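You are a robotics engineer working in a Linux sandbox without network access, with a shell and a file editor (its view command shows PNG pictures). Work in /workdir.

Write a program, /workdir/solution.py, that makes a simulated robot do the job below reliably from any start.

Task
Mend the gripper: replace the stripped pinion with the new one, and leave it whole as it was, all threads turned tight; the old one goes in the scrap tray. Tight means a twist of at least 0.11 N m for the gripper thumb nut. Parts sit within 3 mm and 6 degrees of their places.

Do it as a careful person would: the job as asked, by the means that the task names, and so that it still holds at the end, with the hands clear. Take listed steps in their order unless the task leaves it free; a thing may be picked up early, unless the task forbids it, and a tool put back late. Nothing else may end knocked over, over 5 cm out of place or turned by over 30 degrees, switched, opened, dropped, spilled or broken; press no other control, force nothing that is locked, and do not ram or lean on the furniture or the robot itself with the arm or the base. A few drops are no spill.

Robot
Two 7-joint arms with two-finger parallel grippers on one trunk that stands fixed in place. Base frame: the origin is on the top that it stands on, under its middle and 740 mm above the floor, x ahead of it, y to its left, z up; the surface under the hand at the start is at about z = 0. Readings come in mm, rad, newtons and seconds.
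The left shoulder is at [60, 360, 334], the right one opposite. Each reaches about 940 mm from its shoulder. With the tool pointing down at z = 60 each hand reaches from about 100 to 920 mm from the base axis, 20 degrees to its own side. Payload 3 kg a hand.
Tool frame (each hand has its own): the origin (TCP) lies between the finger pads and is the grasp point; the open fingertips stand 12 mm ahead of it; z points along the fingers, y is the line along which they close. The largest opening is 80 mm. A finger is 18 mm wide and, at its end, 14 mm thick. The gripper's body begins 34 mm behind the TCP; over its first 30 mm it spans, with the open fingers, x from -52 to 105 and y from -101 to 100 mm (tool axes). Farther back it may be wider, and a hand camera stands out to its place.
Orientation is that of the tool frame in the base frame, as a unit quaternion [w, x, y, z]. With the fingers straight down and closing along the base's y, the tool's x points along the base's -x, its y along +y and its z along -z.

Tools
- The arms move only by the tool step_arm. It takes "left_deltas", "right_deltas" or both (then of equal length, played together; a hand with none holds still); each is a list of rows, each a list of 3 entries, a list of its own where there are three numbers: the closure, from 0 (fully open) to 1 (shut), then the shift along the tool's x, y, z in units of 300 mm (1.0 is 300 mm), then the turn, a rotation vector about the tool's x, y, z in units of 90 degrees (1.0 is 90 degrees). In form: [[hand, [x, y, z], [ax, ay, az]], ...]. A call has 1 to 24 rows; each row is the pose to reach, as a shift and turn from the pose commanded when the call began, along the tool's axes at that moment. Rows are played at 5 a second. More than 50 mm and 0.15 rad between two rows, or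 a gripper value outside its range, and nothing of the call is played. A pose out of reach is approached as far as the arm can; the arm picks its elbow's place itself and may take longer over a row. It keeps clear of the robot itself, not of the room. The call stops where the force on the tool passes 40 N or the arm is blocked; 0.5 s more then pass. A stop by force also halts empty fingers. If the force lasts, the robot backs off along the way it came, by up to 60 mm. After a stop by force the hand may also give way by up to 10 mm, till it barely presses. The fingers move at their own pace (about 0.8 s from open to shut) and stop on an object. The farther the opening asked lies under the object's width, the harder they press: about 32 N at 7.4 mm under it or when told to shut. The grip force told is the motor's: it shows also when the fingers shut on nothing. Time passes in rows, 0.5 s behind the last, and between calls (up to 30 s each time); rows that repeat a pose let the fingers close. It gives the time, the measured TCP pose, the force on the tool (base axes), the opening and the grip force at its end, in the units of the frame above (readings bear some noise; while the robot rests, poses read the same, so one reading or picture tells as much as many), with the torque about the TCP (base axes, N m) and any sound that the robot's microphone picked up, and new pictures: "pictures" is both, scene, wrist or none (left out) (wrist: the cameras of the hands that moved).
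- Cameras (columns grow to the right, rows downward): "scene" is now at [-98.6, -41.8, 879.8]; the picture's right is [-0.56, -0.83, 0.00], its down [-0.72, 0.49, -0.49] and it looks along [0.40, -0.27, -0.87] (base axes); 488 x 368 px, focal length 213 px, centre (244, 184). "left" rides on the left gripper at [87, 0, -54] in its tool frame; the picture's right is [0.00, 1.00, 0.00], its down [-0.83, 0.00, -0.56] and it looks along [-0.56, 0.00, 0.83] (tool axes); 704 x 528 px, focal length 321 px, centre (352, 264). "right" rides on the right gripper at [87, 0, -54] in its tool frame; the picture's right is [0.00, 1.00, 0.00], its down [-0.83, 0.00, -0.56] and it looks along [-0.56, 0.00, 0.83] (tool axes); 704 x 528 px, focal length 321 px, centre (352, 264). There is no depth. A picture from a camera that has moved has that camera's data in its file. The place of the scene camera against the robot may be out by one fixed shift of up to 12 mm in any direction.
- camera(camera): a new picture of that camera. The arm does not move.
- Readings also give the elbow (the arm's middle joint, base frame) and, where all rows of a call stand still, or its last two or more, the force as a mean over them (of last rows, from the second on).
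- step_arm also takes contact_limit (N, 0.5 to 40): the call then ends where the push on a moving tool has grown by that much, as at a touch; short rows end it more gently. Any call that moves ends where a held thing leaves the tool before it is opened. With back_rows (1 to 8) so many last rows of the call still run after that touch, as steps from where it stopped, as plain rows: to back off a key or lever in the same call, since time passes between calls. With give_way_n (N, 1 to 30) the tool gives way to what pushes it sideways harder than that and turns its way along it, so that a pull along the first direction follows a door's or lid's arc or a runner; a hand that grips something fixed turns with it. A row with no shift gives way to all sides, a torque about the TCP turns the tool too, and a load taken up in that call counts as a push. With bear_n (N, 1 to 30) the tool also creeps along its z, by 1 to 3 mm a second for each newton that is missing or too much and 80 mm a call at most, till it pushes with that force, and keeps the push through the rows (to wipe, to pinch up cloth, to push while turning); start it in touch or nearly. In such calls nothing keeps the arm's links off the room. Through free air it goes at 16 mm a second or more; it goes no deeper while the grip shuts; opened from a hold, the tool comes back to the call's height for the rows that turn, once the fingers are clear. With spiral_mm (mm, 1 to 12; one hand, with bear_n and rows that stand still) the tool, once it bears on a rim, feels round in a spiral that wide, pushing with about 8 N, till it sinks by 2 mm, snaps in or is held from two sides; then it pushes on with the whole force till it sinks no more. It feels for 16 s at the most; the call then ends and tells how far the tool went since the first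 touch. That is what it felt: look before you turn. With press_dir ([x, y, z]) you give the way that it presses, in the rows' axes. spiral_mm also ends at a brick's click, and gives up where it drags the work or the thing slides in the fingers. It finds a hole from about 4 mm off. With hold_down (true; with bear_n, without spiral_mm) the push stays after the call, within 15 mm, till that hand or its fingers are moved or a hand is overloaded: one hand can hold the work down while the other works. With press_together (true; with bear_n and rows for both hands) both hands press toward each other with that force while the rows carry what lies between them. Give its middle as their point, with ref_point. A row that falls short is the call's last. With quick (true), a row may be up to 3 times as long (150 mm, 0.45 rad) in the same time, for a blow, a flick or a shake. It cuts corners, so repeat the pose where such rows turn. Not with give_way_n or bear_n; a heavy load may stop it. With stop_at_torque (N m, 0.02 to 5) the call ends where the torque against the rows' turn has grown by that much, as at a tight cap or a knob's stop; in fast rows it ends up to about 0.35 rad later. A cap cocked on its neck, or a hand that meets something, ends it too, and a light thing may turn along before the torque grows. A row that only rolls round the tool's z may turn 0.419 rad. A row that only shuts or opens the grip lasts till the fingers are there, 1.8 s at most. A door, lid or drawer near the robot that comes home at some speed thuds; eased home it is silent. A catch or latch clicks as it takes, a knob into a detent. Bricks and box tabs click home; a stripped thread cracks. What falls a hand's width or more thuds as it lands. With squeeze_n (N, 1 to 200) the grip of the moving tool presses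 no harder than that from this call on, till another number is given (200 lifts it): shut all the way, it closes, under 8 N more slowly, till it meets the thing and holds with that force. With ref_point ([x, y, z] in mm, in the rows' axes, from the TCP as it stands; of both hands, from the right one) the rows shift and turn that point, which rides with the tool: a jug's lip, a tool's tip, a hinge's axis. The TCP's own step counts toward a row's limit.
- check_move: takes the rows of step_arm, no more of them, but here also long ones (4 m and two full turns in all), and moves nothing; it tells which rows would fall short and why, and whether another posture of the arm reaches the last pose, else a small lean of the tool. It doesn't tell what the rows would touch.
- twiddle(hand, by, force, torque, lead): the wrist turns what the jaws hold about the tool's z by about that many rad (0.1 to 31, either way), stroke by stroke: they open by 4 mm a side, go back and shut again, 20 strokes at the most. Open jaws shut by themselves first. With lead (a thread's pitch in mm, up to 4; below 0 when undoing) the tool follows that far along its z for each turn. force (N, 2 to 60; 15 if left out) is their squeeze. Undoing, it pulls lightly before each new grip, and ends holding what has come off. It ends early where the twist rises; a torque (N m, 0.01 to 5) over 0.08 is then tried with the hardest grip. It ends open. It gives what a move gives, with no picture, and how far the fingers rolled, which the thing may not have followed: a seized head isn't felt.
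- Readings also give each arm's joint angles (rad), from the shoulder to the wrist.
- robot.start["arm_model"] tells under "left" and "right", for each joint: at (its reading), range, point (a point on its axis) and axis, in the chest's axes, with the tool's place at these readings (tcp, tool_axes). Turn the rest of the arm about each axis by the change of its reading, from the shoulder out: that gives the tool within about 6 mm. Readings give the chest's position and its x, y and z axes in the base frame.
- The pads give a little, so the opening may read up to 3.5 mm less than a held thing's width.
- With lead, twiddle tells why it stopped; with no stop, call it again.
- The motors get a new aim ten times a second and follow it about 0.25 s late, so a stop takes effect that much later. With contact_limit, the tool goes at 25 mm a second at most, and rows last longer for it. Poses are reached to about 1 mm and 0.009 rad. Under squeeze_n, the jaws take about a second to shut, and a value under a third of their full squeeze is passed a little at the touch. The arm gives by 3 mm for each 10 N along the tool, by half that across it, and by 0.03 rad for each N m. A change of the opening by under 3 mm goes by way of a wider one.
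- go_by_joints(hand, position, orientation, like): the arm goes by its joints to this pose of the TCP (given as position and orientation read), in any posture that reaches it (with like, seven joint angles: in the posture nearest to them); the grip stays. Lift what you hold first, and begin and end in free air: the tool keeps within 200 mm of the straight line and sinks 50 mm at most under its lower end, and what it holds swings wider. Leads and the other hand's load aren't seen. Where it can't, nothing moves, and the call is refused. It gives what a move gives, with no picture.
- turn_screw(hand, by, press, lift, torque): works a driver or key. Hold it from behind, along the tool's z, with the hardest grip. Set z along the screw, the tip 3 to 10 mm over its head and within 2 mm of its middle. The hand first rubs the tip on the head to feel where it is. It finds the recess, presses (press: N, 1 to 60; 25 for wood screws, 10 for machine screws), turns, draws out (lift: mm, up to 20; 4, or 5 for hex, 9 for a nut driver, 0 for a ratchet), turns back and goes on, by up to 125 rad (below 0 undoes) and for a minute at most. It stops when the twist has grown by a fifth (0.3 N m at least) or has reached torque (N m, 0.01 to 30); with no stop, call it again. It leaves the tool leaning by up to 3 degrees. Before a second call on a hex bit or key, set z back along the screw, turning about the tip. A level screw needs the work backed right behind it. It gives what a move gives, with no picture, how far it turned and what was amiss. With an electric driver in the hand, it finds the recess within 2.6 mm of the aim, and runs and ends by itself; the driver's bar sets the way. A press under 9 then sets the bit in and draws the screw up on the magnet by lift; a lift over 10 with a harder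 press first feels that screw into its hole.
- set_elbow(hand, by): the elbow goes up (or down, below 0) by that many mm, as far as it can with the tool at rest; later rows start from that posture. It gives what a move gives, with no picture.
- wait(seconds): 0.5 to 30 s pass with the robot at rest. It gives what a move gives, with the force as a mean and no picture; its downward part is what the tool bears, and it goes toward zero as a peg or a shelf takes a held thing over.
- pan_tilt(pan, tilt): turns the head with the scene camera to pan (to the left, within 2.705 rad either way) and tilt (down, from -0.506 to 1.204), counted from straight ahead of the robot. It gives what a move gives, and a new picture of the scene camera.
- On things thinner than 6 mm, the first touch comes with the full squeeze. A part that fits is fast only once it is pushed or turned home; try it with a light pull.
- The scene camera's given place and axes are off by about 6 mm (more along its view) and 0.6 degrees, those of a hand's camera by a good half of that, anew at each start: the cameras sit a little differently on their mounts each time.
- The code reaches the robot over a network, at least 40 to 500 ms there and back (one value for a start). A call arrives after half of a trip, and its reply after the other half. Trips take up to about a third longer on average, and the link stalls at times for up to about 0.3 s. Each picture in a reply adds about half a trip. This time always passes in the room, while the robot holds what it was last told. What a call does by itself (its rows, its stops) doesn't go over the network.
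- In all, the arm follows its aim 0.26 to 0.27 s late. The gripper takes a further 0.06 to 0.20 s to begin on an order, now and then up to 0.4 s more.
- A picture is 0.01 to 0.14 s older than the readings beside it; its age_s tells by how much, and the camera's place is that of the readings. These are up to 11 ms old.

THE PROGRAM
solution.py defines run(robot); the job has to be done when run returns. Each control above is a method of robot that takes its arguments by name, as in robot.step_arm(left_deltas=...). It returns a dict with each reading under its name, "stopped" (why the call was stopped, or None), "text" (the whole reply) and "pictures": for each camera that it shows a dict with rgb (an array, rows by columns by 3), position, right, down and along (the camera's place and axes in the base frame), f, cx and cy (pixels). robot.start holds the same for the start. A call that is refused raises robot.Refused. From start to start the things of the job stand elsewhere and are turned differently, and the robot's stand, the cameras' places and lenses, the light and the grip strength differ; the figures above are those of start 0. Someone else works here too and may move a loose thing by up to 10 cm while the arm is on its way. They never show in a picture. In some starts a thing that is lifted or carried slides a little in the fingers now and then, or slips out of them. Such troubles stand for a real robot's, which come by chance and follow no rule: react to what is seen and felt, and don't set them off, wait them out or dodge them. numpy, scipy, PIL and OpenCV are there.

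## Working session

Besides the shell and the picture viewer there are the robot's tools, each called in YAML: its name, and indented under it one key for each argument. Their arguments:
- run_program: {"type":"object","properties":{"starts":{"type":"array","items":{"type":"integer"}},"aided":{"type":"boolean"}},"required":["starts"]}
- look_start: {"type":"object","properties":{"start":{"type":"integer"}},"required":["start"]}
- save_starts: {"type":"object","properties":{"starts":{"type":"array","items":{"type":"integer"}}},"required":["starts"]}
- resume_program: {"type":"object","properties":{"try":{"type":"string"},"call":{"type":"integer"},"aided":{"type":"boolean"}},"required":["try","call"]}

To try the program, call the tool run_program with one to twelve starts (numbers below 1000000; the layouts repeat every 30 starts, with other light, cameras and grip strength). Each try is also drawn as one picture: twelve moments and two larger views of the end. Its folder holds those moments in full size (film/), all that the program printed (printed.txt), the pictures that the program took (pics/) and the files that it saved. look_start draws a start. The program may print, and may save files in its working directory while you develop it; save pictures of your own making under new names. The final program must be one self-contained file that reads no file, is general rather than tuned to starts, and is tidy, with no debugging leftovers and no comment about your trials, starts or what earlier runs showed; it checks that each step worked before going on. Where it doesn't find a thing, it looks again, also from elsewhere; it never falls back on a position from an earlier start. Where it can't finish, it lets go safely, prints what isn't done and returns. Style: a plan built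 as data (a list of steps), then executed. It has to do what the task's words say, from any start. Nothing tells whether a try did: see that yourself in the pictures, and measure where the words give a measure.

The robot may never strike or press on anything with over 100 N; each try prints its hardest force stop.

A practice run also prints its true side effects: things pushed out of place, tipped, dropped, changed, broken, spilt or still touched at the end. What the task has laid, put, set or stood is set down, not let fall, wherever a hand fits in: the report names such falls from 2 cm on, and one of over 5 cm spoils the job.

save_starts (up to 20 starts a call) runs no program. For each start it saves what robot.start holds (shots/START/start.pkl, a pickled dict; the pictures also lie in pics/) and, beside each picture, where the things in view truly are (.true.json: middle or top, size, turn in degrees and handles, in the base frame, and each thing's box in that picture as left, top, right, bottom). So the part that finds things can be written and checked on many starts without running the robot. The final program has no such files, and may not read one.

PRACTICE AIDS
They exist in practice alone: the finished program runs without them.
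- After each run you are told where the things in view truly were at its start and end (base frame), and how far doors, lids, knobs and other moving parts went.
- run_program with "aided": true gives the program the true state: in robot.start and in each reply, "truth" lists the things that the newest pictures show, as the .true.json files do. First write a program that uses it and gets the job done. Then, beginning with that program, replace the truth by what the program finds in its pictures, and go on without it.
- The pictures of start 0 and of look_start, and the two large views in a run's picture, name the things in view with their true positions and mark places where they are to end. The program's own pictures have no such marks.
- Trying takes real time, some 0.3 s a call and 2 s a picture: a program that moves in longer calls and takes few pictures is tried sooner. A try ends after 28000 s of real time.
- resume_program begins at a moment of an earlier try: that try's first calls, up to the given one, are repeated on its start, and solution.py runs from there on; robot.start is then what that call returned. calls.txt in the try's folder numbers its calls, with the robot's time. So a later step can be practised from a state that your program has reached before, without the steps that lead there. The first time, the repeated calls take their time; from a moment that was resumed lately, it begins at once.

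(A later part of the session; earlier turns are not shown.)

run_program:
  starts: [1,3,4,5,9,13,14,16,21,26,28,29]
  aided: true

```text
start 1: the program ran to its end; ended at 1471 s after 842 calls; force stops 0; side effects: none; picture: runs/017_start1/film.png
truly, at the start (base frame, mm): gripper housing middle [302.0, -53.0, 33.0], turned -117.0 degrees; gripper jaw middle [288.0, -62.0, 65.0], turned -117.0 degrees; gripper jaw middle [315.0, -45.0, 65.0], turned 63.0 degrees; pinion middle [140.0, -175.0, 12.0], turned 50.0 degrees; bearing bridge middle [302.0, -53.0, 51.0], turned -117.0 degrees; gripper thumb nut middle [266.0, -35.0, 63.0], turned -117.0 degrees; gripper thumb nut middle [337.0, -72.0, 63.0], turned -117.0 degrees; grip scrap tray top [262.0, -230.0, 4.0], turned -164.0 degrees; gripper leaflet middle [493.0, -269.0, 133.0], turned -90.0 degrees; scrap tray middle [262.0, -230.0, 12.0], turned -164.0 degrees; pinion board middle [290.0, 132.0, 7.0], turned -110.0 degrees
truly, at the end (base frame, mm): gripper housing middle [309.0, -54.0, 33.0], turned -119.0 degrees; gripper jaw middle [295.0, -63.0, 65.0], turned -119.0 degrees; gripper jaw middle [323.0, -46.0, 65.0], turned 61.0 degrees; pinion middle [309.0, -54.0, 48.0], turned 60.0 degrees; bearing bridge middle [309.0, -54.0, 51.0], turned -119.0 degrees; gripper thumb nut middle [274.0, -35.0, 63.0], turned -17.0 degrees; gripper thumb nut middle [344.0, -74.0, 63.0], turned 25.0 degrees; stripped pinion middle [247.0, -238.0, 16.0], turned -103.0 degrees; grip scrap tray top [262.0, -230.0, 4.0], turned -164.0 degrees; pinion board middle [290.0, 132.0, 7.0], turned -110.0 degrees
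The gripper is mended, and the stripped pinion is in the scrap tray.

start 3: the program ran to its end; ended at 425 s after 614 calls; force stops 0; side effects: none; picture: runs/017_start3/film.png
truly, at the start (base frame, mm): gripper housing middle [317.0, 46.0, 33.0], turned -77.0 degrees; gripper jaw middle [312.0, 31.0, 65.0], turned -77.0 degrees; gripper jaw middle [322.0, 61.0, 65.0], turned 103.0 degrees; pinion middle [313.0, 392.0, 12.0], turned 135.0 degrees; bearing bridge middle [317.0, 46.0, 51.0], turned -77.0 degrees; grip scrap tray top [389.0, -225.0, 4.0], turned -95.0 degrees; gripper leaflet middle [591.0, 64.0, 133.0], turned -83.0 degrees; scrap tray middle [389.0, -225.0, 12.0], turned -95.0 degrees; pinion board middle [370.0, 282.0, 7.0], turned -94.0 degrees
truly, at the end (base frame, mm): gripper housing middle [317.0, 47.0, 33.0], turned -46.0 degrees; gripper jaw middle [321.0, 32.0, 65.0], turned -46.0 degrees; gripper jaw middle [313.0, 62.0, 65.0], turned 134.0 degrees; pinion middle [313.0, 392.0, 12.0], turned 135.0 degrees; bearing bridge middle [195.0, 104.0, 4.0], turned 115.0 degrees; gripper thumb nut middle [221.0, -59.0, 8.0], turned 0.0 degrees; gripper thumb nut middle [278.0, -105.0, 8.0], turned 114.0 degrees; stripped pinion middle [317.0, 47.0, 48.0], turned -46.0 degrees; grip scrap tray top [389.0, -225.0, 4.0], turned -95.0 degrees; pinion board middle [370.0, 282.0, 7.0], turned -94.0 degrees; gripper leaflet middle [591.0, 64.0, 133.0], turned -83.0 degrees; scrap tray middle [389.0, -225.0, 12.0], turned -95.0 degrees
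Could not take off the bearing bridge: the bearing bridge slipped out of the fingers
Could not take off the bearing bridge: there is no way to look there
Could not take off the bearing bridge: the bearing bridge is not to be found
Could not take off the bearing bridge: the bearing bridge is not to be found
Could not take off the bearing bridge: the bearing bridge is not to be found
Not done: take off the bearing bridge; put the stripped pinion in the scrap tray; line up the jaws; put in the new pinion; put on the bearing bridge; screw on the first thumb nut; screw on the second thumb nut; tighten the first thumb nut; tighten the second thumb nut; leave the jaws as they were; check the mended gripper; take the hands away

start 4: the program ran to its end; ended at 133 s after 163 calls; force stops 0; side effects: none; picture: runs/017_start4/film.png
truly, at the start (base frame, mm): gripper housing middle [209.0, -229.0, 33.0], turned -95.0 degrees; gripper jaw middle [200.0, -242.0, 65.0], turned -95.0 degrees; gripper jaw middle [218.0, -216.0, 65.0], turned 85.0 degrees; pinion middle [258.0, -16.0, 12.0], turned 122.0 degrees; bearing bridge middle [209.0, -229.0, 51.0], turned -95.0 degrees; grip scrap tray top [286.0, -404.0, 4.0], turned -62.0 degrees; gripper leaflet middle [527.0, -102.0, 133.0], turned -88.0 degrees; scrap tray middle [286.0, -404.0, 12.0], turned -62.0 degrees; pinion board middle [321.0, 88.0, 7.0], turned -82.0 degrees
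truly, at the end (base frame, mm): gripper housing middle [209.0, -229.0, 33.0], turned -95.0 degrees; gripper jaw middle [200.0, -242.0, 65.0], turned -95.0 degrees; gripper jaw middle [218.0, -216.0, 65.0], turned 85.0 degrees; pinion middle [258.0, -16.0, 12.0], turned 122.0 degrees; bearing bridge middle [209.0, -229.0, 51.0], turned -95.0 degrees; gripper thumb nut middle [169.0, -226.0, 63.0], turned -95.0 degrees; gripper thumb nut middle [249.0, -232.0, 63.0], turned -95.0 degrees; stripped pinion middle [209.0, -229.0, 48.0], turned -95.0 degrees; scrap tray middle [286.0, -404.0, 12.0], turned -62.0 degrees; gripper leaflet middle [527.0, -102.0, 133.0], turned -88.0 degrees; pinion board middle [321.0, 88.0, 7.0], turned -82.0 degrees
Could not take off the first thumb nut: the hand cannot reach into the housing
Could not take off the first thumb nut: the hand cannot reach into the housing
Could not take off the first thumb nut: the hand cannot reach into the housing
Could not take off the first thumb nut: the hand cannot reach into the housing
Could not take off the first thumb nut: the hand cannot reach into the housing
Not done: take off the first thumb nut; take off the second thumb nut; take off the bearing bridge; put the stripped pinion in the scrap tray; line up the jaws; put in the new pinion; put on the bearing bridge; screw on the first thumb nut; screw on the second thumb nut; tighten the first thumb nut; tighten the second thumb nut; leave the jaws as they were; check the mended gripper; take the hands away

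start 5: the program ran to its end; ended at 1091 s after 779 calls; force stops 0; side effects: none; picture: runs/017_start5/film.png
truly, at the start (base frame, mm): gripper housing middle [281.0, 36.0, 33.0], turned -87.0 degrees; gripper jaw middle [274.0, 22.0, 65.0], turned -87.0 degrees; gripper jaw middle [288.0, 50.0, 65.0], turned 93.0 degrees; pinion middle [451.0, 9.0, 12.0], turned 89.0 degrees; bearing bridge middle [281.0, 36.0, 51.0], turned -87.0 degrees; grip scrap tray top [295.0, -174.0, 4.0], turned -60.0 degrees; gripper leaflet middle [599.0, 38.0, 133.0], turned -92.0 degrees; pinion board middle [407.0, 287.0, 7.0], turned -103.0 degrees
truly, at the end (base frame, mm): gripper housing middle [277.0, 38.0, 33.0], turned -90.0 degrees; gripper jaw middle [269.0, 25.0, 65.0], turned -90.0 degrees; gripper jaw middle [284.0, 51.0, 65.0], turned 90.0 degrees; pinion middle [276.0, 38.0, 48.0], turned 150.0 degrees; bearing bridge middle [277.0, 38.0, 51.0], turned -90.0 degrees; gripper thumb nut middle [237.0, 38.0, 63.0], turned 103.0 degrees; gripper thumb nut middle [317.0, 38.0, 63.0], turned 99.0 degrees; stripped pinion middle [294.0, -173.0, 16.0], turned -62.0 degrees; grip scrap tray top [295.0, -174.0, 4.0], turned -60.0 degrees; scrap tray middle [295.0, -174.0, 12.0], turned -60.0 degrees; pinion board middle [407.0, 287.0, 7.0], turned -103.0 degrees; gripper leaflet middle [599.0, 38.0, 133.0], turned -92.0 degrees
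Could not check the mended gripper: the first thumb nut is not screwed home
Could not check the mended gripper: the first thumb nut is not screwed home
Could not check the mended gripper: the first thumb nut is not screwed home
Could not check the mended gripper: the first thumb nut is not screwed home
Could not check the mended gripper: the first thumb nut is not screwed home
Not done: check the mended gripper; take the hands away

start 9: the program ran to its end; ended at 1214 s after 755 calls; force stops 0; side effects: none; picture: runs/017_start9/film.png
truly, at the start (base frame, mm): gripper housing middle [285.0, 74.0, 33.0], turned -132.0 degrees; gripper jaw middle [270.0, 70.0, 65.0], turned -132.0 degrees; gripper jaw middle [300.0, 79.0, 65.0], turned 48.0 degrees; pinion middle [471.0, 136.0, 12.0], turned -60.0 degrees; bearing bridge middle [285.0, 74.0, 51.0], turned -132.0 degrees; grip scrap tray top [326.0, -187.0, 4.0], turned -99.0 degrees; gripper leaflet middle [616.0, 54.0, 133.0], turned -87.0 degrees; pinion board middle [400.0, 300.0, 7.0], turned -97.0 degrees; scrap tray middle [326.0, -187.0, 12.0], turned -99.0 degrees
truly, at the end (base frame, mm): gripper housing middle [301.0, 82.0, 33.0], turned -137.0 degrees; gripper jaw middle [286.0, 80.0, 65.0], turned -137.0 degrees; gripper jaw middle [316.0, 86.0, 65.0], turned 42.0 degrees; pinion middle [301.0, 82.0, 48.0], turned -47.0 degrees; bearing bridge middle [301.0, 82.0, 51.0], turned -137.0 degrees; gripper thumb nut middle [273.0, 111.0, 63.0], turned 22.0 degrees; gripper thumb nut middle [328.0, 53.0, 63.0], turned 35.0 degrees; stripped pinion middle [329.0, -170.0, 16.0], turned -128.0 degrees; grip scrap tray top [326.0, -187.0, 4.0], turned -99.0 degrees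; scrap tray middle [326.0, -187.0, 12.0], turned -99.0 degrees
Could not put the stripped pinion in the scrap tray: there is no way to look there
The gripper is mended, and the stripped pinion is in the scrap tray.

start 13: the program ran to its end; ended at 1089 s after 919 calls; force stops 0; side effects: none; picture: runs/017_start13/film.png
truly, at the start (base frame, mm): gripper housing middle [123.0, 126.0, 33.0], turned -146.0 degrees; gripper jaw middle [107.0, 125.0, 65.0], turned -146.0 degrees; gripper jaw middle [139.0, 127.0, 65.0], turned 34.0 degrees; pinion middle [414.0, 248.0, 12.0], turned 130.0 degrees; bearing bridge middle [123.0, 126.0, 51.0], turned -146.0 degrees; grip scrap tray top [362.0, 102.0, 4.0], turned -78.0 degrees; gripper leaflet middle [591.0, 205.0, 133.0], turned -95.0 degrees; scrap tray middle [362.0, 102.0, 12.0], turned -78.0 degrees; pinion board middle [362.0, 426.0, 7.0], turned -59.0 degrees
truly, at the end (base frame, mm): gripper housing middle [121.0, 132.0, 33.0], turned -147.0 degrees; gripper jaw middle [105.0, 131.0, 65.0], turned -148.0 degrees; gripper jaw middle [136.0, 133.0, 65.0], turned 34.0 degrees; pinion middle [121.0, 132.0, 48.0], turned 153.0 degrees; bearing bridge middle [121.0, 132.0, 51.0], turned -146.0 degrees; gripper thumb nut middle [99.0, 166.0, 63.0], turned -93.0 degrees; gripper thumb nut middle [143.0, 99.0, 63.0], turned 1.0 degrees; stripped pinion middle [367.0, 87.0, 16.0], turned -139.0 degrees; grip scrap tray top [362.0, 102.0, 4.0], turned -78.0 degrees
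Could not take off the first thumb nut: a pose was out of reach
Could not take off the first thumb nut: a pose was out of reach
The gripper is mended, and the stripped pinion is in the scrap tray.

start 14: the program ran to its end; ended at 66 s after 51 calls; force stops 0; side effects: none; picture: runs/017_start14/film.png
truly, at the start (base frame, mm): gripper housing middle [405.0, -162.0, 33.0], turned -96.0 degrees; gripper jaw middle [396.0, -174.0, 65.0], turned -96.0 degrees; gripper jaw middle [414.0, -149.0, 65.0], turned 84.0 degrees; pinion middle [405.0, 135.0, 20.0], turned -91.0 degrees; bearing bridge middle [405.0, -162.0, 51.0], turned -96.0 degrees; gripper thumb nut middle [365.0, -157.0, 63.0], turned -96.0 degrees; gripper thumb nut middle [445.0, -166.0, 63.0], turned -96.0 degrees; stripped pinion middle [405.0, -162.0, 48.0], turned -96.0 degrees; grip scrap tray top [387.0, -382.0, 4.0], turned -114.0 degrees; gripper leaflet middle [576.0, -206.0, 133.0], turned -90.0 degrees; scrap tray middle [387.0, -382.0, 12.0], turned -114.0 degrees; pinion board middle [371.0, 130.0, 7.0], turned -96.0 degrees
truly, at the end (base frame, mm): gripper housing middle [405.0, -162.0, 33.0], turned -96.0 degrees; gripper jaw middle [396.0, -174.0, 65.0], turned -96.0 degrees; gripper jaw middle [414.0, -149.0, 65.0], turned 84.0 degrees; pinion middle [405.0, 135.0, 20.0], turned -91.0 degrees; bearing bridge middle [405.0, -162.0, 51.0], turned -96.0 degrees; gripper thumb nut middle [365.0, -157.0, 63.0], turned -96.0 degrees; gripper thumb nut middle [445.0, -166.0, 63.0], turned -96.0 degrees; stripped pinion middle [405.0, -162.0, 48.0], turned -96.0 degrees; grip scrap tray top [387.0, -382.0, 4.0], turned -114.0 degrees; gripper leaflet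 middle [576.0, -206.0, 133.0], turned -90.0 degrees; scrap tray middle [387.0, -382.0, 12.0], turned -114.0 degrees; pinion board middle [371.0, 130.0, 7.0], turned -96.0 degrees
Could not take off the first thumb nut: there is no room to turn the first thumb nut
Could not take off the first thumb nut: there is no room to turn the first thumb nut
Could not take off the first thumb nut: there is no room to turn the first thumb nut
Could not take off the first thumb nut: there is no room to turn the first thumb nut
Could not take off the first thumb nut: there is no room to turn the first thumb nut
Not done: take off the first thumb nut; take off the second thumb nut; take off the bearing bridge; put the stripped pinion in the scrap tray; line up the jaws; put in the new pinion; put on the bearing bridge; screw on the first thumb nut; screw on the second thumb nut; tighten the first thumb nut; tighten the second thumb nut; leave the jaws as they were; check the mended gripper; take the hands away

start 16: the program ran to its end; ended at 1108 s after 743 calls; force stops 0; side effects: none; picture: runs/017_start16/film.png
truly, at the start (base frame, mm): gripper housing middle [350.0, 34.0, 33.0], turned -74.0 degrees; gripper jaw middle [346.0, 19.0, 65.0], turned -74.0 degrees; gripper jaw middle [354.0, 49.0, 65.0], turned 106.0 degrees; pinion middle [404.0, 271.0, 17.0], turned 130.0 degrees; bearing bridge middle [350.0, 34.0, 51.0], turned -74.0 degrees; gripper thumb nut middle [311.0, 23.0, 63.0], turned -74.0 degrees; gripper thumb nut middle [388.0, 45.0, 63.0], turned -74.0 degrees; grip scrap tray top [292.0, -209.0, 4.0], turned -83.0 degrees; pinion board middle [348.0, 290.0, 7.0], turned -90.0 degrees; gripper leaflet middle [612.0, -17.0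, 133.0], turned -88.0 degrees; scrap tray middle [292.0, -209.0, 12.0], turned -83.0 degrees
truly, at the end (base frame, mm): gripper housing middle [355.0, 28.0, 33.0], turned -72.0 degrees; gripper jaw middle [352.0, 13.0, 65.0], turned -72.0 degrees; gripper jaw middle [357.0, 43.0, 65.0], turned 108.0 degrees; pinion middle [354.0, 28.0, 48.0], turned 76.0 degrees; bearing bridge middle [355.0, 28.0, 51.0], turned -72.0 degrees; gripper thumb nut middle [317.0, 15.0, 63.0], turned 108.0 degrees; gripper thumb nut middle [393.0, 41.0, 63.0], turned 106.0 degrees; stripped pinion middle [292.0, -209.0, 16.0], turned -24.0 degrees; grip scrap tray top [292.0, -209.0, 4.0], turned -83.0 degrees; scrap tray middle [292.0, -209.0, 12.0], turned -83.0 degrees
The gripper is mended, and the stripped pinion is in the scrap tray.

start 21: the program ran to its end; ended at 1021 s after 828 calls; force stops 0; side effects: none; picture: runs/017_start21/film.png
truly, at the start (base frame, mm): gripper housing middle [301.0, 62.0, 33.0], turned -88.0 degrees; gripper jaw middle [294.0, 48.0, 65.0], turned -88.0 degrees; gripper jaw middle [309.0, 76.0, 65.0], turned 92.0 degrees; pinion middle [321.0, 357.0, 20.0], turned 167.0 degrees; bearing bridge middle [301.0, 62.0, 51.0], turned -88.0 degrees; gripper thumb nut middle [261.0, 61.0, 63.0], turned -88.0 degrees; gripper thumb nut middle [341.0, 63.0, 63.0], turned -88.0 degrees; grip scrap tray top [331.0, -122.0, 4.0], turned -91.0 degrees; gripper leaflet middle [600.0, 80.0, 133.0], turned -90.0 degrees; scrap tray middle [331.0, -122.0, 12.0], turned -91.0 degrees; pinion board middle [369.0, 382.0, 7.0], turned -101.0 degrees
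truly, at the end (base frame, mm): gripper housing middle [297.0, 65.0, 33.0], turned -89.0 degrees; gripper jaw middle [289.0, 51.0, 65.0], turned -89.0 degrees; gripper jaw middle [304.0, 78.0, 65.0], turned 91.0 degrees; pinion middle [297.0, 65.0, 48.0], turned -121.0 degrees; bearing bridge middle [297.0, 65.0, 51.0], turned -88.0 degrees; gripper thumb nut middle [257.0, 64.0, 63.0], turned 75.0 degrees; gripper thumb nut middle [337.0, 66.0, 63.0], turned 83.0 degrees; stripped pinion middle [331.0, -104.0, 16.0], turned -61.0 degrees; grip scrap tray top [331.0, -122.0, 4.0], turned -91.0 degrees; scrap tray middle [331.0, -122.0, 12.0], turned -91.0 degrees; gripper leaflet middle [600.0, 80.0, 133.0], turned -90.0 degrees; pinion board middle [369.0, 382.0, 7.0], turned -101.0 degrees
Could not check the mended gripper: the first thumb nut is not screwed home
Could not check the mended gripper: the first thumb nut is not screwed home
Could not check the mended gripper: the first thumb nut is not screwed home
Could not check the mended gripper: the first thumb nut is not screwed home
Could not check the mended gripper: the first thumb nut is not screwed home
Not done: check the mended gripper; take the hands away

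start 26: the program ran to its end; ended at 1569 s after 990 calls; force stops 0; side effects: none; picture: runs/017_start26/film.png
truly, at the start (base frame, mm): gripper housing middle [170.0, -170.0, 33.0], turned -60.0 degrees; gripper jaw middle [170.0, -185.0, 65.0], turned -60.0 degrees; gripper jaw middle [170.0, -154.0, 65.0], turned 120.0 degrees; pinion middle [342.0, -193.0, 12.0], turned 100.0 degrees; bearing bridge middle [170.0, -170.0, 51.0], turned -60.0 degrees; gripper thumb nut middle [136.0, -190.0, 63.0], turned -60.0 degrees; gripper thumb nut middle [205.0, -150.0, 63.0], turned -60.0 degrees; grip scrap tray top [375.0, -451.0, 4.0], turned -71.0 degrees; scrap tray middle [375.0, -451.0, 12.0], turned -71.0 degrees; gripper leaflet middle [604.0, -185.0, 133.0], turned -99.0 degrees; pinion board middle [353.0, 35.0, 7.0], turned -96.0 degrees
truly, at the end (base frame, mm): gripper housing middle [178.0, -174.0, 33.0], turned -57.0 degrees; gripper jaw middle [178.0, -189.0, 65.0], turned -57.0 degrees; gripper jaw middle [177.0, -158.0, 65.0], turned 122.0 degrees; pinion middle [178.0, -174.0, 48.0], turned 150.0 degrees; bearing bridge middle [179.0, -174.0, 51.0], turned -57.0 degrees; gripper thumb nut middle [145.0, -196.0, 63.0], turned 81.0 degrees; gripper thumb nut middle [212.0, -152.0, 63.0], turned 120.0 degrees; stripped pinion middle [376.0, -450.0, 16.0], turned -100.0 degrees; grip scrap tray top [375.0, -451.0, 4.0], turned -71.0 degrees; pinion board middle [353.0, 35.0, 7.0], turned -96.0 degrees
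Could not put the stripped pinion in the scrap tray: the stripped pinion slipped out of the fingers
Could not put on the bearing bridge: the bearing bridge slipped out of the fingers
The gripper is mended, and the stripped pinion is in the scrap tray.

start 28: the program ran to its end; ended at 286 s after 239 calls; force stops 4, the hardest at 40 N; side effects: grip nut0 is still touched; picture: runs/017_start28/film.png
truly, at the start (base frame, mm): gripper housing middle [316.0, -118.0, 33.0], turned -89.0 degrees; gripper jaw middle [308.0, -131.0, 65.0], turned -89.0 degrees; gripper jaw middle [324.0, -104.0, 65.0], turned 91.0 degrees; pinion middle [323.0, 143.0, 17.0], turned -67.0 degrees; bearing bridge middle [316.0, -118.0, 51.0], turned -89.0 degrees; grip scrap tray top [320.0, -403.0, 4.0], turned -82.0 degrees; gripper leaflet middle [579.0, -216.0, 133.0], turned -75.0 degrees; scrap tray middle [320.0, -403.0, 12.0], turned -82.0 degrees; pinion board middle [370.0, 107.0, 7.0], turned -113.0 degrees
truly, at the end (base frame, mm): gripper housing middle [320.0, -104.0, 33.0], turned -74.0 degrees; gripper jaw middle [317.0, -120.0, 65.0], turned -74.0 degrees; gripper jaw middle [325.0, -90.0, 65.0], turned 106.0 degrees; pinion middle [323.0, 143.0, 17.0], turned -67.0 degrees; bearing bridge middle [320.0, -104.0, 51.0], turned -74.0 degrees; gripper thumb nut middle [281.0, -115.0, 105.0], turned 88.0 degrees; gripper thumb nut middle [359.0, -93.0, 63.0], turned -74.0 degrees; stripped pinion middle [321.0, -104.0, 48.0], turned -74.0 degrees; grip scrap tray top [320.0, -403.0, 4.0], turned -82.0 degrees; pinion board middle [370.0, 107.0, 7.0], turned -113.0 degrees; gripper leaflet middle [579.0, -216.0, 133.0], turned -75.0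 degrees; scrap tray middle [320.0, -403.0, 12.0], turned -82.0 degrees
Could not take off the first thumb nut: stopped in row 4 (right hand): the force on the tool passed its limit at 40 N (the readings are from
Could not take off the first thumb nut: stopped in row 2 (right hand): the force on the tool passed its limit at 40 N (the readings are from
Could not take off the first thumb nut: stopped in row 4 (right hand): the force on the tool passed its limit at 40 N (the readings are from
Could not take off the first thumb nut: stopped in row 4 (right hand): the force on the tool passed its limit at 40 N (the readings are from
Could not take off the first thumb nut: a pose was out of reach
Could not free the hand: a pose was out of reach
Could not free the hand: a pose was out of reach
Could not free the hand: a pose was out of reach
Not done: take off the first thumb nut; take off the second thumb nut; take off the bearing bridge; put the stripped pinion in the scrap tray; line up the jaws; put in the new pinion; put on the bearing bridge; screw on the first thumb nut; screw on the second thumb nut; tighten the first thumb nut; tighten the second thumb nut; leave the jaws as they were; check the mended gripper; take the hands away

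start 29: the program ran to its end; ended at 1171 s after 829 calls; force stops 0; side effects: none; picture: runs/017_start29/film.png
truly, at the start (base frame, mm): gripper housing middle [177.0, -110.0, 33.0], turned -87.0 degrees; gripper jaw middle [170.0, -124.0, 65.0], turned -87.0 degrees; gripper jaw middle [185.0, -96.0, 65.0], turned 93.0 degrees; pinion middle [168.0, 152.0, 12.0], turned 56.0 degrees; bearing bridge middle [177.0, -110.0, 51.0], turned -87.0 degrees; gripper thumb nut middle [138.0, -112.0, 63.0], turned -87.0 degrees; gripper thumb nut middle [217.0, -108.0, 63.0], turned -87.0 degrees; grip scrap tray top [310.0, -110.0, 4.0], turned 65.0 degrees; gripper leaflet middle [501.0, -96.0, 133.0], turned -93.0 degrees; scrap tray middle [310.0, -110.0, 12.0], turned 65.0 degrees; pinion board middle [276.0, 178.0, 7.0], turned -112.0 degrees
truly, at the end (base frame, mm): gripper housing middle [191.0, -110.0, 33.0], turned -88.0 degrees; gripper jaw middle [184.0, -123.0, 65.0], turned -88.0 degrees; gripper jaw middle [199.0, -96.0, 65.0], turned 93.0 degrees; pinion middle [191.0, -110.0, 48.0], turned 30.0 degrees; bearing bridge middle [191.0, -110.0, 51.0], turned -88.0 degrees; gripper thumb nut middle [151.0, -112.0, 63.0], turned 73.0 degrees; gripper thumb nut middle [231.0, -108.0, 63.0], turned 101.0 degrees; stripped pinion middle [303.0, -126.0, 16.0], turned -25.0 degrees; grip scrap tray top [310.0, -110.0, 4.0], turned 65.0 degrees; pinion board middle [276.0, 178.0, 7.0], turned -112.0 degrees
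The gripper is mended, and the stripped pinion is in the scrap tray.
```

```bash
cd /workdir/runs; echo == 28; cut -c1-210 017_start28/out.txt | awk '!/ x /{print} / x /{if(n++<6)print}' | head -75
```

```text
== 28
   0.0 c0     survey 
  13.6 c10     -> None ousing(307.7 -118.2 0.0 y90.0 t0) p tray(319.6 -403.6 0.0 y105.0 t0) pinion(319.8 142.2 0.0 y-0.0 t0) worker right
  13.6 c10    STEP note how the gripper stands
  13.6 c10    note_state 
  23.4 c13     calibrate 
  26.6 c16      track gripper housing . -> True q0.55 #5 (313.6 -120.2 0.0 y91.4 t0) err[-2.4 -2.2  0. ] y0 T0 jaws[-10.6, 16.0]
  41.3 c28      -> None right q0.67 #9 [-0.5  2.8  5.3] [ 0.1 -0.1 -0. ] err[0.8 0.5 0. ] y0 T0
  45.1 c31      track gripper housing . -> True q0.64 #10 (316.6 -117.5 0.0 y91.3 t0) err[0.6 0.5 0. ] y0 T0 jaws[-13.3, 13.4]
  45.1 c31     jaw_places  -> [ 0.3 -0.3] 
  45.1 c31    STEP take off the first thumb nut
  45.1 c31    remove first thumb nut
  45.1 c31     unscrew first thumb nut
  48.5 c34      track gripper housing . -> True q0.61 #11 (316.7 -117.3 0.0 y91.3 t0) err[0.7 0.7 0. ] y0 T0 jaws[-13.5, 13.1]
  48.5 c34      check_seat first thumb nut . -> -6.50 q0.73 #11 err[ 0.7 -0.2  6. ] y0 T0
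  63.2 c54      span 0.8..4.0 top 71.0 z 73.8
  65.7 c56         ! {} row 4 (right hand): the force on the tool passed it [276.8, -117.4, 70.8] yaw 2.21 F [-0.5, -0.1, -0.3] w 23.0
  65.7 c56    FAULT take off the first thumb nut stopped in row 4 (right hand): the force on the tool passed its limit at 40 N (the readings are from after the stop); the commanded pose is now the measured one
  65.7 c56    recover 
  69.0 c58    STEP take off the first thumb nut
  69.0 c58    remove first thumb nut
  69.0 c58     unscrew first thumb nut
  71.3 c61      track gripper housing . -> True q0.70 #12 (317.2 -116.5 0.0 y91.3 t0) err[1.2 0.5 0. ] y0 T0 jaws[-14.3, 13.3]
  71.3 c61      check_seat first thumb nut . -> -5.94 q0.98 #12 err[ 1.2 -0.4  6. ] y0 T0
  81.1 c76      span 0.6..3.8 top 71.1 z 72.1
  84.6 c79         ! {} row 2 (right hand): the force on the tool passed it [278.4, -115.9, 70.7] yaw 2.02 F [-2.2, -1.3, 9.6] w 23.2
  84.6 c79    FAULT take off the first thumb nut stopped in row 2 (right hand): the force on the tool passed its limit at 40 N (the readings are from after the stop); the commanded pose is now the measured one
  84.6 c79    recover 
  87.3 c81    STEP take off the first thumb nut
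  87.3 c81    remove first thumb nut
  87.3 c81     unscrew first thumb nut
  89.5 c84      track gripper housing . -> True q0.67 #13 (319.3 -115.5 0.0 y89.8 t0) err[ 1.3  0.5 -0. ] y1 T0 jaws[-14.5, 12.6]
  89.5 c84      check_seat first thumb nut . -> -5.90 q0.96 #13 err[1.3 0.6 5.9] y0 T0
 103.6 c104     span 0.4..3.6 top 71.1 z 72.9
 106.2 c106        ! {} row 4 (right hand): the force on the tool passed it [280.4, -113.6, 70.4] yaw 1.80 F [0.7, -0.9, 0.7] w 22.8
 106.2 c106   FAULT take off the first thumb nut stopped in row 4 (right hand): the force on the tool passed its limit at 40 N (the readings are from after the stop); the commanded pose is now the measured one
 106.2 c106   recover 
 109.3 c108   STEP take off the first thumb nut
 109.3 c108   remove first thumb nut
 109.3 c108    unscrew first thumb nut
 111.5 c111     track gripper housing . -> True q0.69 #14 (320.5 -115.3 0.0 y89.2 t0) err[ 1.5  0.7 -0. ] y0 T0 jaws[-13.8, 13.4]
 111.5 c111     check_seat first thumb nut . -> -5.85 q0.99 #14 err[1.5 0.3 5.9] y0 T0
 125.7 c131     span 0.2..3.4 top 71.2 z 72.9
 128.5 c133        ! {} row 4 (right hand): the force on the tool passed it [281.0, -114.3, 70.9] yaw 1.60 F [0.7, 0.6, 0.0] w 23.4
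 128.5 c133   FAULT take off the first thumb nut stopped in row 4 (right hand): the force on the tool passed its limit at 40 N (the readings are from after the stop); the commanded pose is now the measured one
 128.5 c133   recover 
 132.1 c135   STEP take off the first thumb nut
 132.1 c135   remove first thumb nut
 132.1 c135    unscrew first thumb nut
 134.4 c138     track gripper housing . -> True q0.66 #15 (321.6 -115.2 0.0 y89.2 t0) err[ 0.6  0.8 -0. ] y0 T0 jaws[-13.9, 13.3]
 134.4 c138     check_seat first thumb nut . -> -5.95 q1.00 #15 err[0.6 0.3 5.9] y0 T0
 148.4 c158     span 0.0..3.2 top 71.1 z 72.9
 157.1 c164     track gripper housing . -> True q0.56 #16 (324.2 -115.1 0.0 y90.5 t0) err[ 1.2  0.9 -0. ] y0 T0 jaws[-13.8, 13.0]
 274.8 c231      Fz 0.0 z 78.4
 279.7 c234      Fz -0.22 z 82.1
 279.7 c234     is_free  -> True 
 283.0 c236         ! {}  [280.7, -114.6, 114.8] yaw 1.62 F [-0.1, -0.2, 0.0] w 23.3
 283.0 c236   FAULT take off the first thumb nut a pose was out of reach
 283.0 c236   recover 
 283.9 c237       ! {}  [280.8, -114.6, 114.8] yaw 1.62 F [0.3, -0.6, -0.1] w 23.3
 283.9 c237   FAULT free the hand a pose was out of reach
 283.9 c237   recover 
 284.7 c238       ! {}  [280.8, -114.6, 114.8] yaw 1.62 F [0.1, 0.0, -0.7] w 23.3
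 284.7 c238   FAULT free the hand a pose was out of reach
 284.7 c238   recover 
 285.6 c239       ! {}  [280.8, -114.6, 114.8] yaw 1.62 F [0.0, 0.4, -0.1] w 23.3
 285.6 c239   FAULT free the hand a pose was out of reach
 285.6 c239   END drift (2.3 -7.6 0.0 y-0.8 t0)
```

```bash
cd /workdir/runs; echo == 4; cut -c1-210 017_start4/out.txt | head -24; echo == 14; cut -c1-210 017_start14/out.txt | head -20; echo == 3;  cut -c1-200 017_start3/out.txt | awk '!/ x /{print} / x /{if(n++%25==0)print}' | head -70
```

```text
== 4
   0.0 c0     survey 
  19.6 c10     -> None ousing(209.1 -234.2 0.0 y90.0 t0) p tray(288.7 -411.3 0.0 y120.0 t0) pinion(259.9 -25.3 0.0 y15.0 t0) worker left
  19.6 c10    STEP note how the gripper stands
  19.6 c10    note_state 
  30.6 c13     calibrate 
  30.6 c14         x left hand would fall short: row 18, 19 (row 18: the arm would meet the other arm; short by 16.0 mm and 0.035 rad; no clear posture
  30.6 c15         x left hand would fall short: row 17, 18, 19 (row 17: the arm would meet the other arm; short by 12.0 mm and 0.017 rad; no clear pos
  38.2 c18      track gripper housing . -> True q0.60 #5 (212.9 -229.6 0.0 y85.9 t0) err[ 3.9 -0.6  0. ] y1 T0 jaws[-13.3, 13.9]
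  57.2 c30      -> None left q0.68 #9 [-2.4  2.2 -3. ] [ 0.1 -0.2 -0.1] err[ 0.3 -0.3  0. ] y1 T0
  61.2 c33      track gripper housing . -> True q0.66 #10 (209.3 -229.4 0.0 y85.9 t0) err[ 0.3 -0.4  0. ] y1 T0 jaws[-13.2, 14.0]
  61.2 c33     jaw_places  -> [-0.2 -0.1] 
  61.2 c33    STEP take off the first thumb nut
  61.2 c33    remove first thumb nut
  61.2 c33     unscrew first thumb nut
  61.2 c34         x left hand would fall short: row 2, 3, 4, 5 (row 2: the arm would meet the other arm; short by 7.0 mm and 0.0 rad; no clear posture
  61.2 c35         x left hand would fall short: row 2, 3, 4, 5 (row 2: the arm would meet the other arm; short by 7.0 mm and 0.035 rad; no clear postu
  61.2 c36         x left hand would fall short: row 3, 4, 5, 6 (row 3: the arm would meet the other arm; short by 13.0 mm and 0.14 rad; no clear postu
  61.2 c37         x left hand would fall short: row 2, 3, 4, 5 (row 2: the arm would meet the other arm; short by 7.0 mm and 0.035 rad; no clear postu
  61.2 c38         x left hand would fall short: row 4, 5, 6, 7, 8 (row 4: the arm would meet the other arm; short by 10.0 mm and 0.14 rad; no clear po
  61.2 c39         x left hand would fall short: row 4, 5, 6, 7, 8, 9 (row 4: the arm would meet the other arm; short by 6.0 mm and 0.122 rad; no clear
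  61.2 c40         x left hand would fall short: row 3, 4, 5, 6 (row 3: the arm would meet the other arm; short by 13.0 mm and 0.14 rad; no clear postu
  61.2 c41         x left hand would fall short: row 5, 6, 7, 8, 9, 10, 11 (row 5: the arm would meet the other arm; short by 7.0 mm and 0.157 rad; no 
  61.2 c42         x left hand would fall short: row 5, 6, 7, 8, 9, 10, 11, 12 (row 5: the arm would meet the other arm; short by 5.0 mm and 0.14 rad; 
  61.2 c43         x left hand would fall short: row 4, 5, 6, 7, 8 (row 4: the arm would meet the other arm; short by 11.0 mm and 0.157 rad; no clear p
== 14
   0.0 c0     survey 
  14.7 c10     -> None ousing(401.2 -160.6 0.0 y90.0 t0) p tray(386.2 -389.5 0.0 y60.0 t0) pinion(403.6 136.8 0.0 y-0.0 t0) worker right
  14.7 c10    STEP note how the gripper stands
  14.7 c10    note_state 
  25.0 c13     calibrate 
  28.1 c16      track gripper housing . -> True q0.68 #5 (402.8 -165.5 0.0 y83.8 t0) err[-2.2 -3.5 -0. ] y-0 T0 jaws[-9.2, 17.6]
  41.5 c28      -> None right q0.72 #9 [2.8 1.5 3.5] [-0.1 -0.1 -0.1] err[ 0.4 -0.1 -0. ] y-0 T0
  47.1 c31      track gripper housing . -> True q0.66 #10 (405.5 -161.8 0.0 y83.7 t0) err[ 0.5  0.2 -0. ] y-0 T0 jaws[-13.2, 13.6]
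  47.1 c31     jaw_places  -> [ 0.  -0.3] 
  47.1 c31    STEP take off the first thumb nut
  47.1 c31    remove first thumb nut
  47.1 c31     unscrew first thumb nut
  50.4 c34      track gripper housing . -> True q0.71 #11 (405.5 -162.1 0.0 y83.9 t0) err[ 0.5 -0.1 -0. ] y-0 T0 jaws[-12.9, 13.9]
  50.4 c34      check_seat first thumb nut . -> -6.28 q1.00 #11 err[ 0.7 -0.8  5.9] y0 T0
  50.4 c34    FAULT take off the first thumb nut there is no room to turn the first thumb nut
  50.4 c34    recover 
  51.7 c35    STEP take off the first thumb nut
  51.7 c35    remove first thumb nut
  51.7 c35     unscrew first thumb nut
  54.1 c38      track gripper housing . -> True q0.71 #12 (405.5 -162.1 0.0 y83.9 t0) err[ 0.5 -0.1 -0. ] y-0 T0 jaws[-12.8, 13.9]
== 3
   0.0 c0     survey 
  13.0 c10     -> None ousing(312.2 38.0 0.0 y105.0 t0) p tray(392.5 -228.5 0.0 y90.0 t0) pinion(310.7 384.5 0.0 y-0.0 t0) worker right
  13.0 c10    STEP note how the gripper stands
  13.0 c10    note_state 
  22.5 c13     calibrate 
  26.4 c16      track gripper housing . -> True q0.59 #5 (320.5 48.5 0.0 y102.7 t0) err[ 3.5  2.5 -0. ] y-0 T0 jaws[-15.2, 11.8]
  40.3 c28      -> None right q0.66 #9 [ 1.2 -2.5 -6.8] [-0.   0.3  0.1] err[-0.5 -0.8 -0. ] y-0 T0
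  43.9 c31      track gripper housing . -> True q0.66 #10 (316.4 45.3 0.0 y103.0 t0) err[-0.6 -0.7 -0. ] y-0 T0 jaws[-12.9, 14.1]
  43.9 c31     jaw_places  -> [ 0.4 -0.2] 
  43.9 c31    STEP take off the first thumb nut
  43.9 c31    remove first thumb nut
  43.9 c31     unscrew first thumb nut
  47.2 c34      track gripper housing . -> True q0.62 #11 (316.7 45.6 0.0 y102.9 t0) err[-0.3 -0.4 -0. ] y-0 T0 jaws[-13.2, 13.8]
  47.2 c34      check_seat first thumb nut . -> -6.55 q0.70 #11 err[-0.3 -0.4  5.9] y0 T0
  60.0 c53      span 1.1..4.3 top 71.0 z 73.8
  68.6 c59      track gripper housing . -> True q0.53 #12 (316.7 45.3 0.0 y103.3 t0) err[-0.3 -0.7 -0. ] y0 T0 jaws[-13.0, 13.1]
 180.0 c126      Fz 0.13 z 79.2
 184.6 c129      Fz -0.08 z 83.4
 184.6 c129     is_free  -> True 
 187.0 c131     lift first thumb nut (276.9 35.0 65.4 y152.0 t0) -> None w22.3 f39 hold[-0.  0. 18.] tool(277.9 35.6 135.0 y152.1 t0)
 187.0 c131    put_down 
 187.8 c132     check_hold . -> None q0.26 #13 hold[-0.  0. 18.] err[0.9 0.1 1. ] y0 T0
 196.9 c136        ! {'contact_limit': 2.5} row 6 (right hand): the force on the tool changed b [220.3, -59.9, 18.7] yaw 0.79 F [-0.1, -1.0, -0.6] w 22.3
 199.4 c138     let_go  -> None 
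 200.2 c139     track first thumb nut . -> True q1.00 #14 (220.0 -60.1 0.0 y45.3 t0) err[-1.  -1.1 -0. ] y0 T0 
 200.2 c139   STEP take off the second thumb nut
 200.2 c139   remove second thumb nut
 200.2 c139    unscrew second thumb nut
 204.0 c142     track gripper housing . -> True q0.60 #15 (310.7 54.7 0.0 y119.8 t0) err[-0.3 -0.3  0. ] y-0 T0 jaws[-12.9, 13.5]
 206.4 c145     track gripper housing . -> True q0.60 #16 (310.7 54.4 0.0 y119.9 t0) err[-0.3 -0.6 -0. ] y-0 T0 jaws[-12.7, 13.7]
 206.4 c145     check_seat second thumb nut . -> -6.46 q0.95 #16 err[-0.6 -0.7  5.9] y0 T0
 219.8 c165     span -0.6..2.6 top 71.0 z 72.8
 228.4 c171     track gripper housing . -> True q0.59 #17 (311.3 54.5 0.0 y119.6 t0) err[-0.7 -0.5 -0. ] y-0 T0 jaws[-12.9, 14.0]
 339.6 c238      Fz -0.34 z 79.1
 344.2 c241      Fz -0.11 z 84.0
 344.2 c241     is_free  -> True 
 346.6 c243     lift second thumb nut (345.1 74.0 66.0 y55.5 t0) -> None w22.8 f31 hold[ 0.  0. 18.] tool(346.1 74.5 135.0 y55.9 t0)
 346.6 c243    put_down 
 347.4 c244     check_hold . -> None q0.77 #18 hold[ 0.2  0.  19.5] err[-0.1 -0.1 -0.7] y0 T0
 355.3 c248        ! {'contact_limit': 2.5} row 7 (right hand): the force on the tool changed b [278.6, -104.7, 18.6] yaw 0.78 F [0.7, 0.9, 0.1] w 22.8
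 357.7 c250     let_go  -> None 
 358.6 c251     track second thumb nut . -> True q0.99 #19 (277.4 -105.9 0.0 y44.9 t0) err[-0.6 -0.9 -0. ] y0 T0 
 358.6 c251   STEP take off the bearing bridge
 358.6 c251   remove bearing bridge
 358.6 c251    take_out bearing bridge
 362.4 c254     track gripper housing . -> True q0.64 #20 (315.9 45.0 0.0 y134.1 t0) err[-1.1 -1.  -0. ] y0 T0 jaws[-13.6, 13.5]
 365.0 c257     track gripper housing . -> True q0.62 #21 (315.8 45.0 0.0 y134.2 t0) err[-1.2 -1.  -0. ] y0 T0 jaws[-13.7, 13.4]
 381.6 c272     lift bearing bridge (315.8 45.0 47.0 y-135.8 t0) -> None w27.1 f32 hold[27.3  0.  16. ] tool(333.5 64.9 135.0 y44.4 t0)
 381.6 c272    put_down 
 382.4 c273     check_hold . -> None q0.73 #22 hold[26.3 -0.  16.3] err[-0.3 -0.4 -0.5] y0 T0
 385.2 c275        ! {} row 10 (right hand): the held thing left the tool;  [183.5, 122.0, 133.9] yaw 1.76 F [-0.7, -0.3, 0.2] w 19.1
 385.2 c275   FAULT take off the bearing bridge the bearing bridge slipped out of the fingers
 385.2 c275   recover 
 387.0 c277   STEP take off the bearing bridge
 387.0 c277   remove bearing bridge
 387.0 c277    find bearing bridge
 390.1 c281         x right hand would fall short: row 4, 5, 6, 7, 8, 9, 10, 11, 12 (row 4: the arm would meet the other arm; short by 7.0 mm and 0.0 ra
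 390.1 c295   FAULT take off the bearing bridge there is no way to look there
 390.1 c295   recover 
 392.5 c296   STEP take off the bearing bridge
 392.5 c296   remove bearing bridge
 392.5 c296    find bearing bridge
 392.5 c307        x right hand would fall short: row 5, 6, 7, 8, 9, 10, 11, 12 (row 5: the arm would meet the other arm; short by 32.0 mm and 0.035 ra
 392.5 c332        x right hand would fall short: row 4, 5, 6, 7, 8, 9, 10, 11, 12 (row 4: the arm would meet the other arm; short by 32.0 mm and 0.105
 392.5 c357        x right hand would fall short: row 4, 5, 6, 7, 8, 9, 10, 11, 12 (row 4: the arm would meet the other arm; short by 7.0 mm and 0.0 ra
 392.5 c382        x right hand would fall short: row 4, 5, 6, 7, 8, 9, 10, 11 (row 4: the arm would meet the other arm; short by 10.0 mm and 0.017 rad
 392.5 c401   FAULT take off the bearing bridge the bearing bridge is not to be found
 392.5 c401   recover 
 403.4 c402   STEP take off the bearing bridge
 403.4 c402   remove bearing bridge
```

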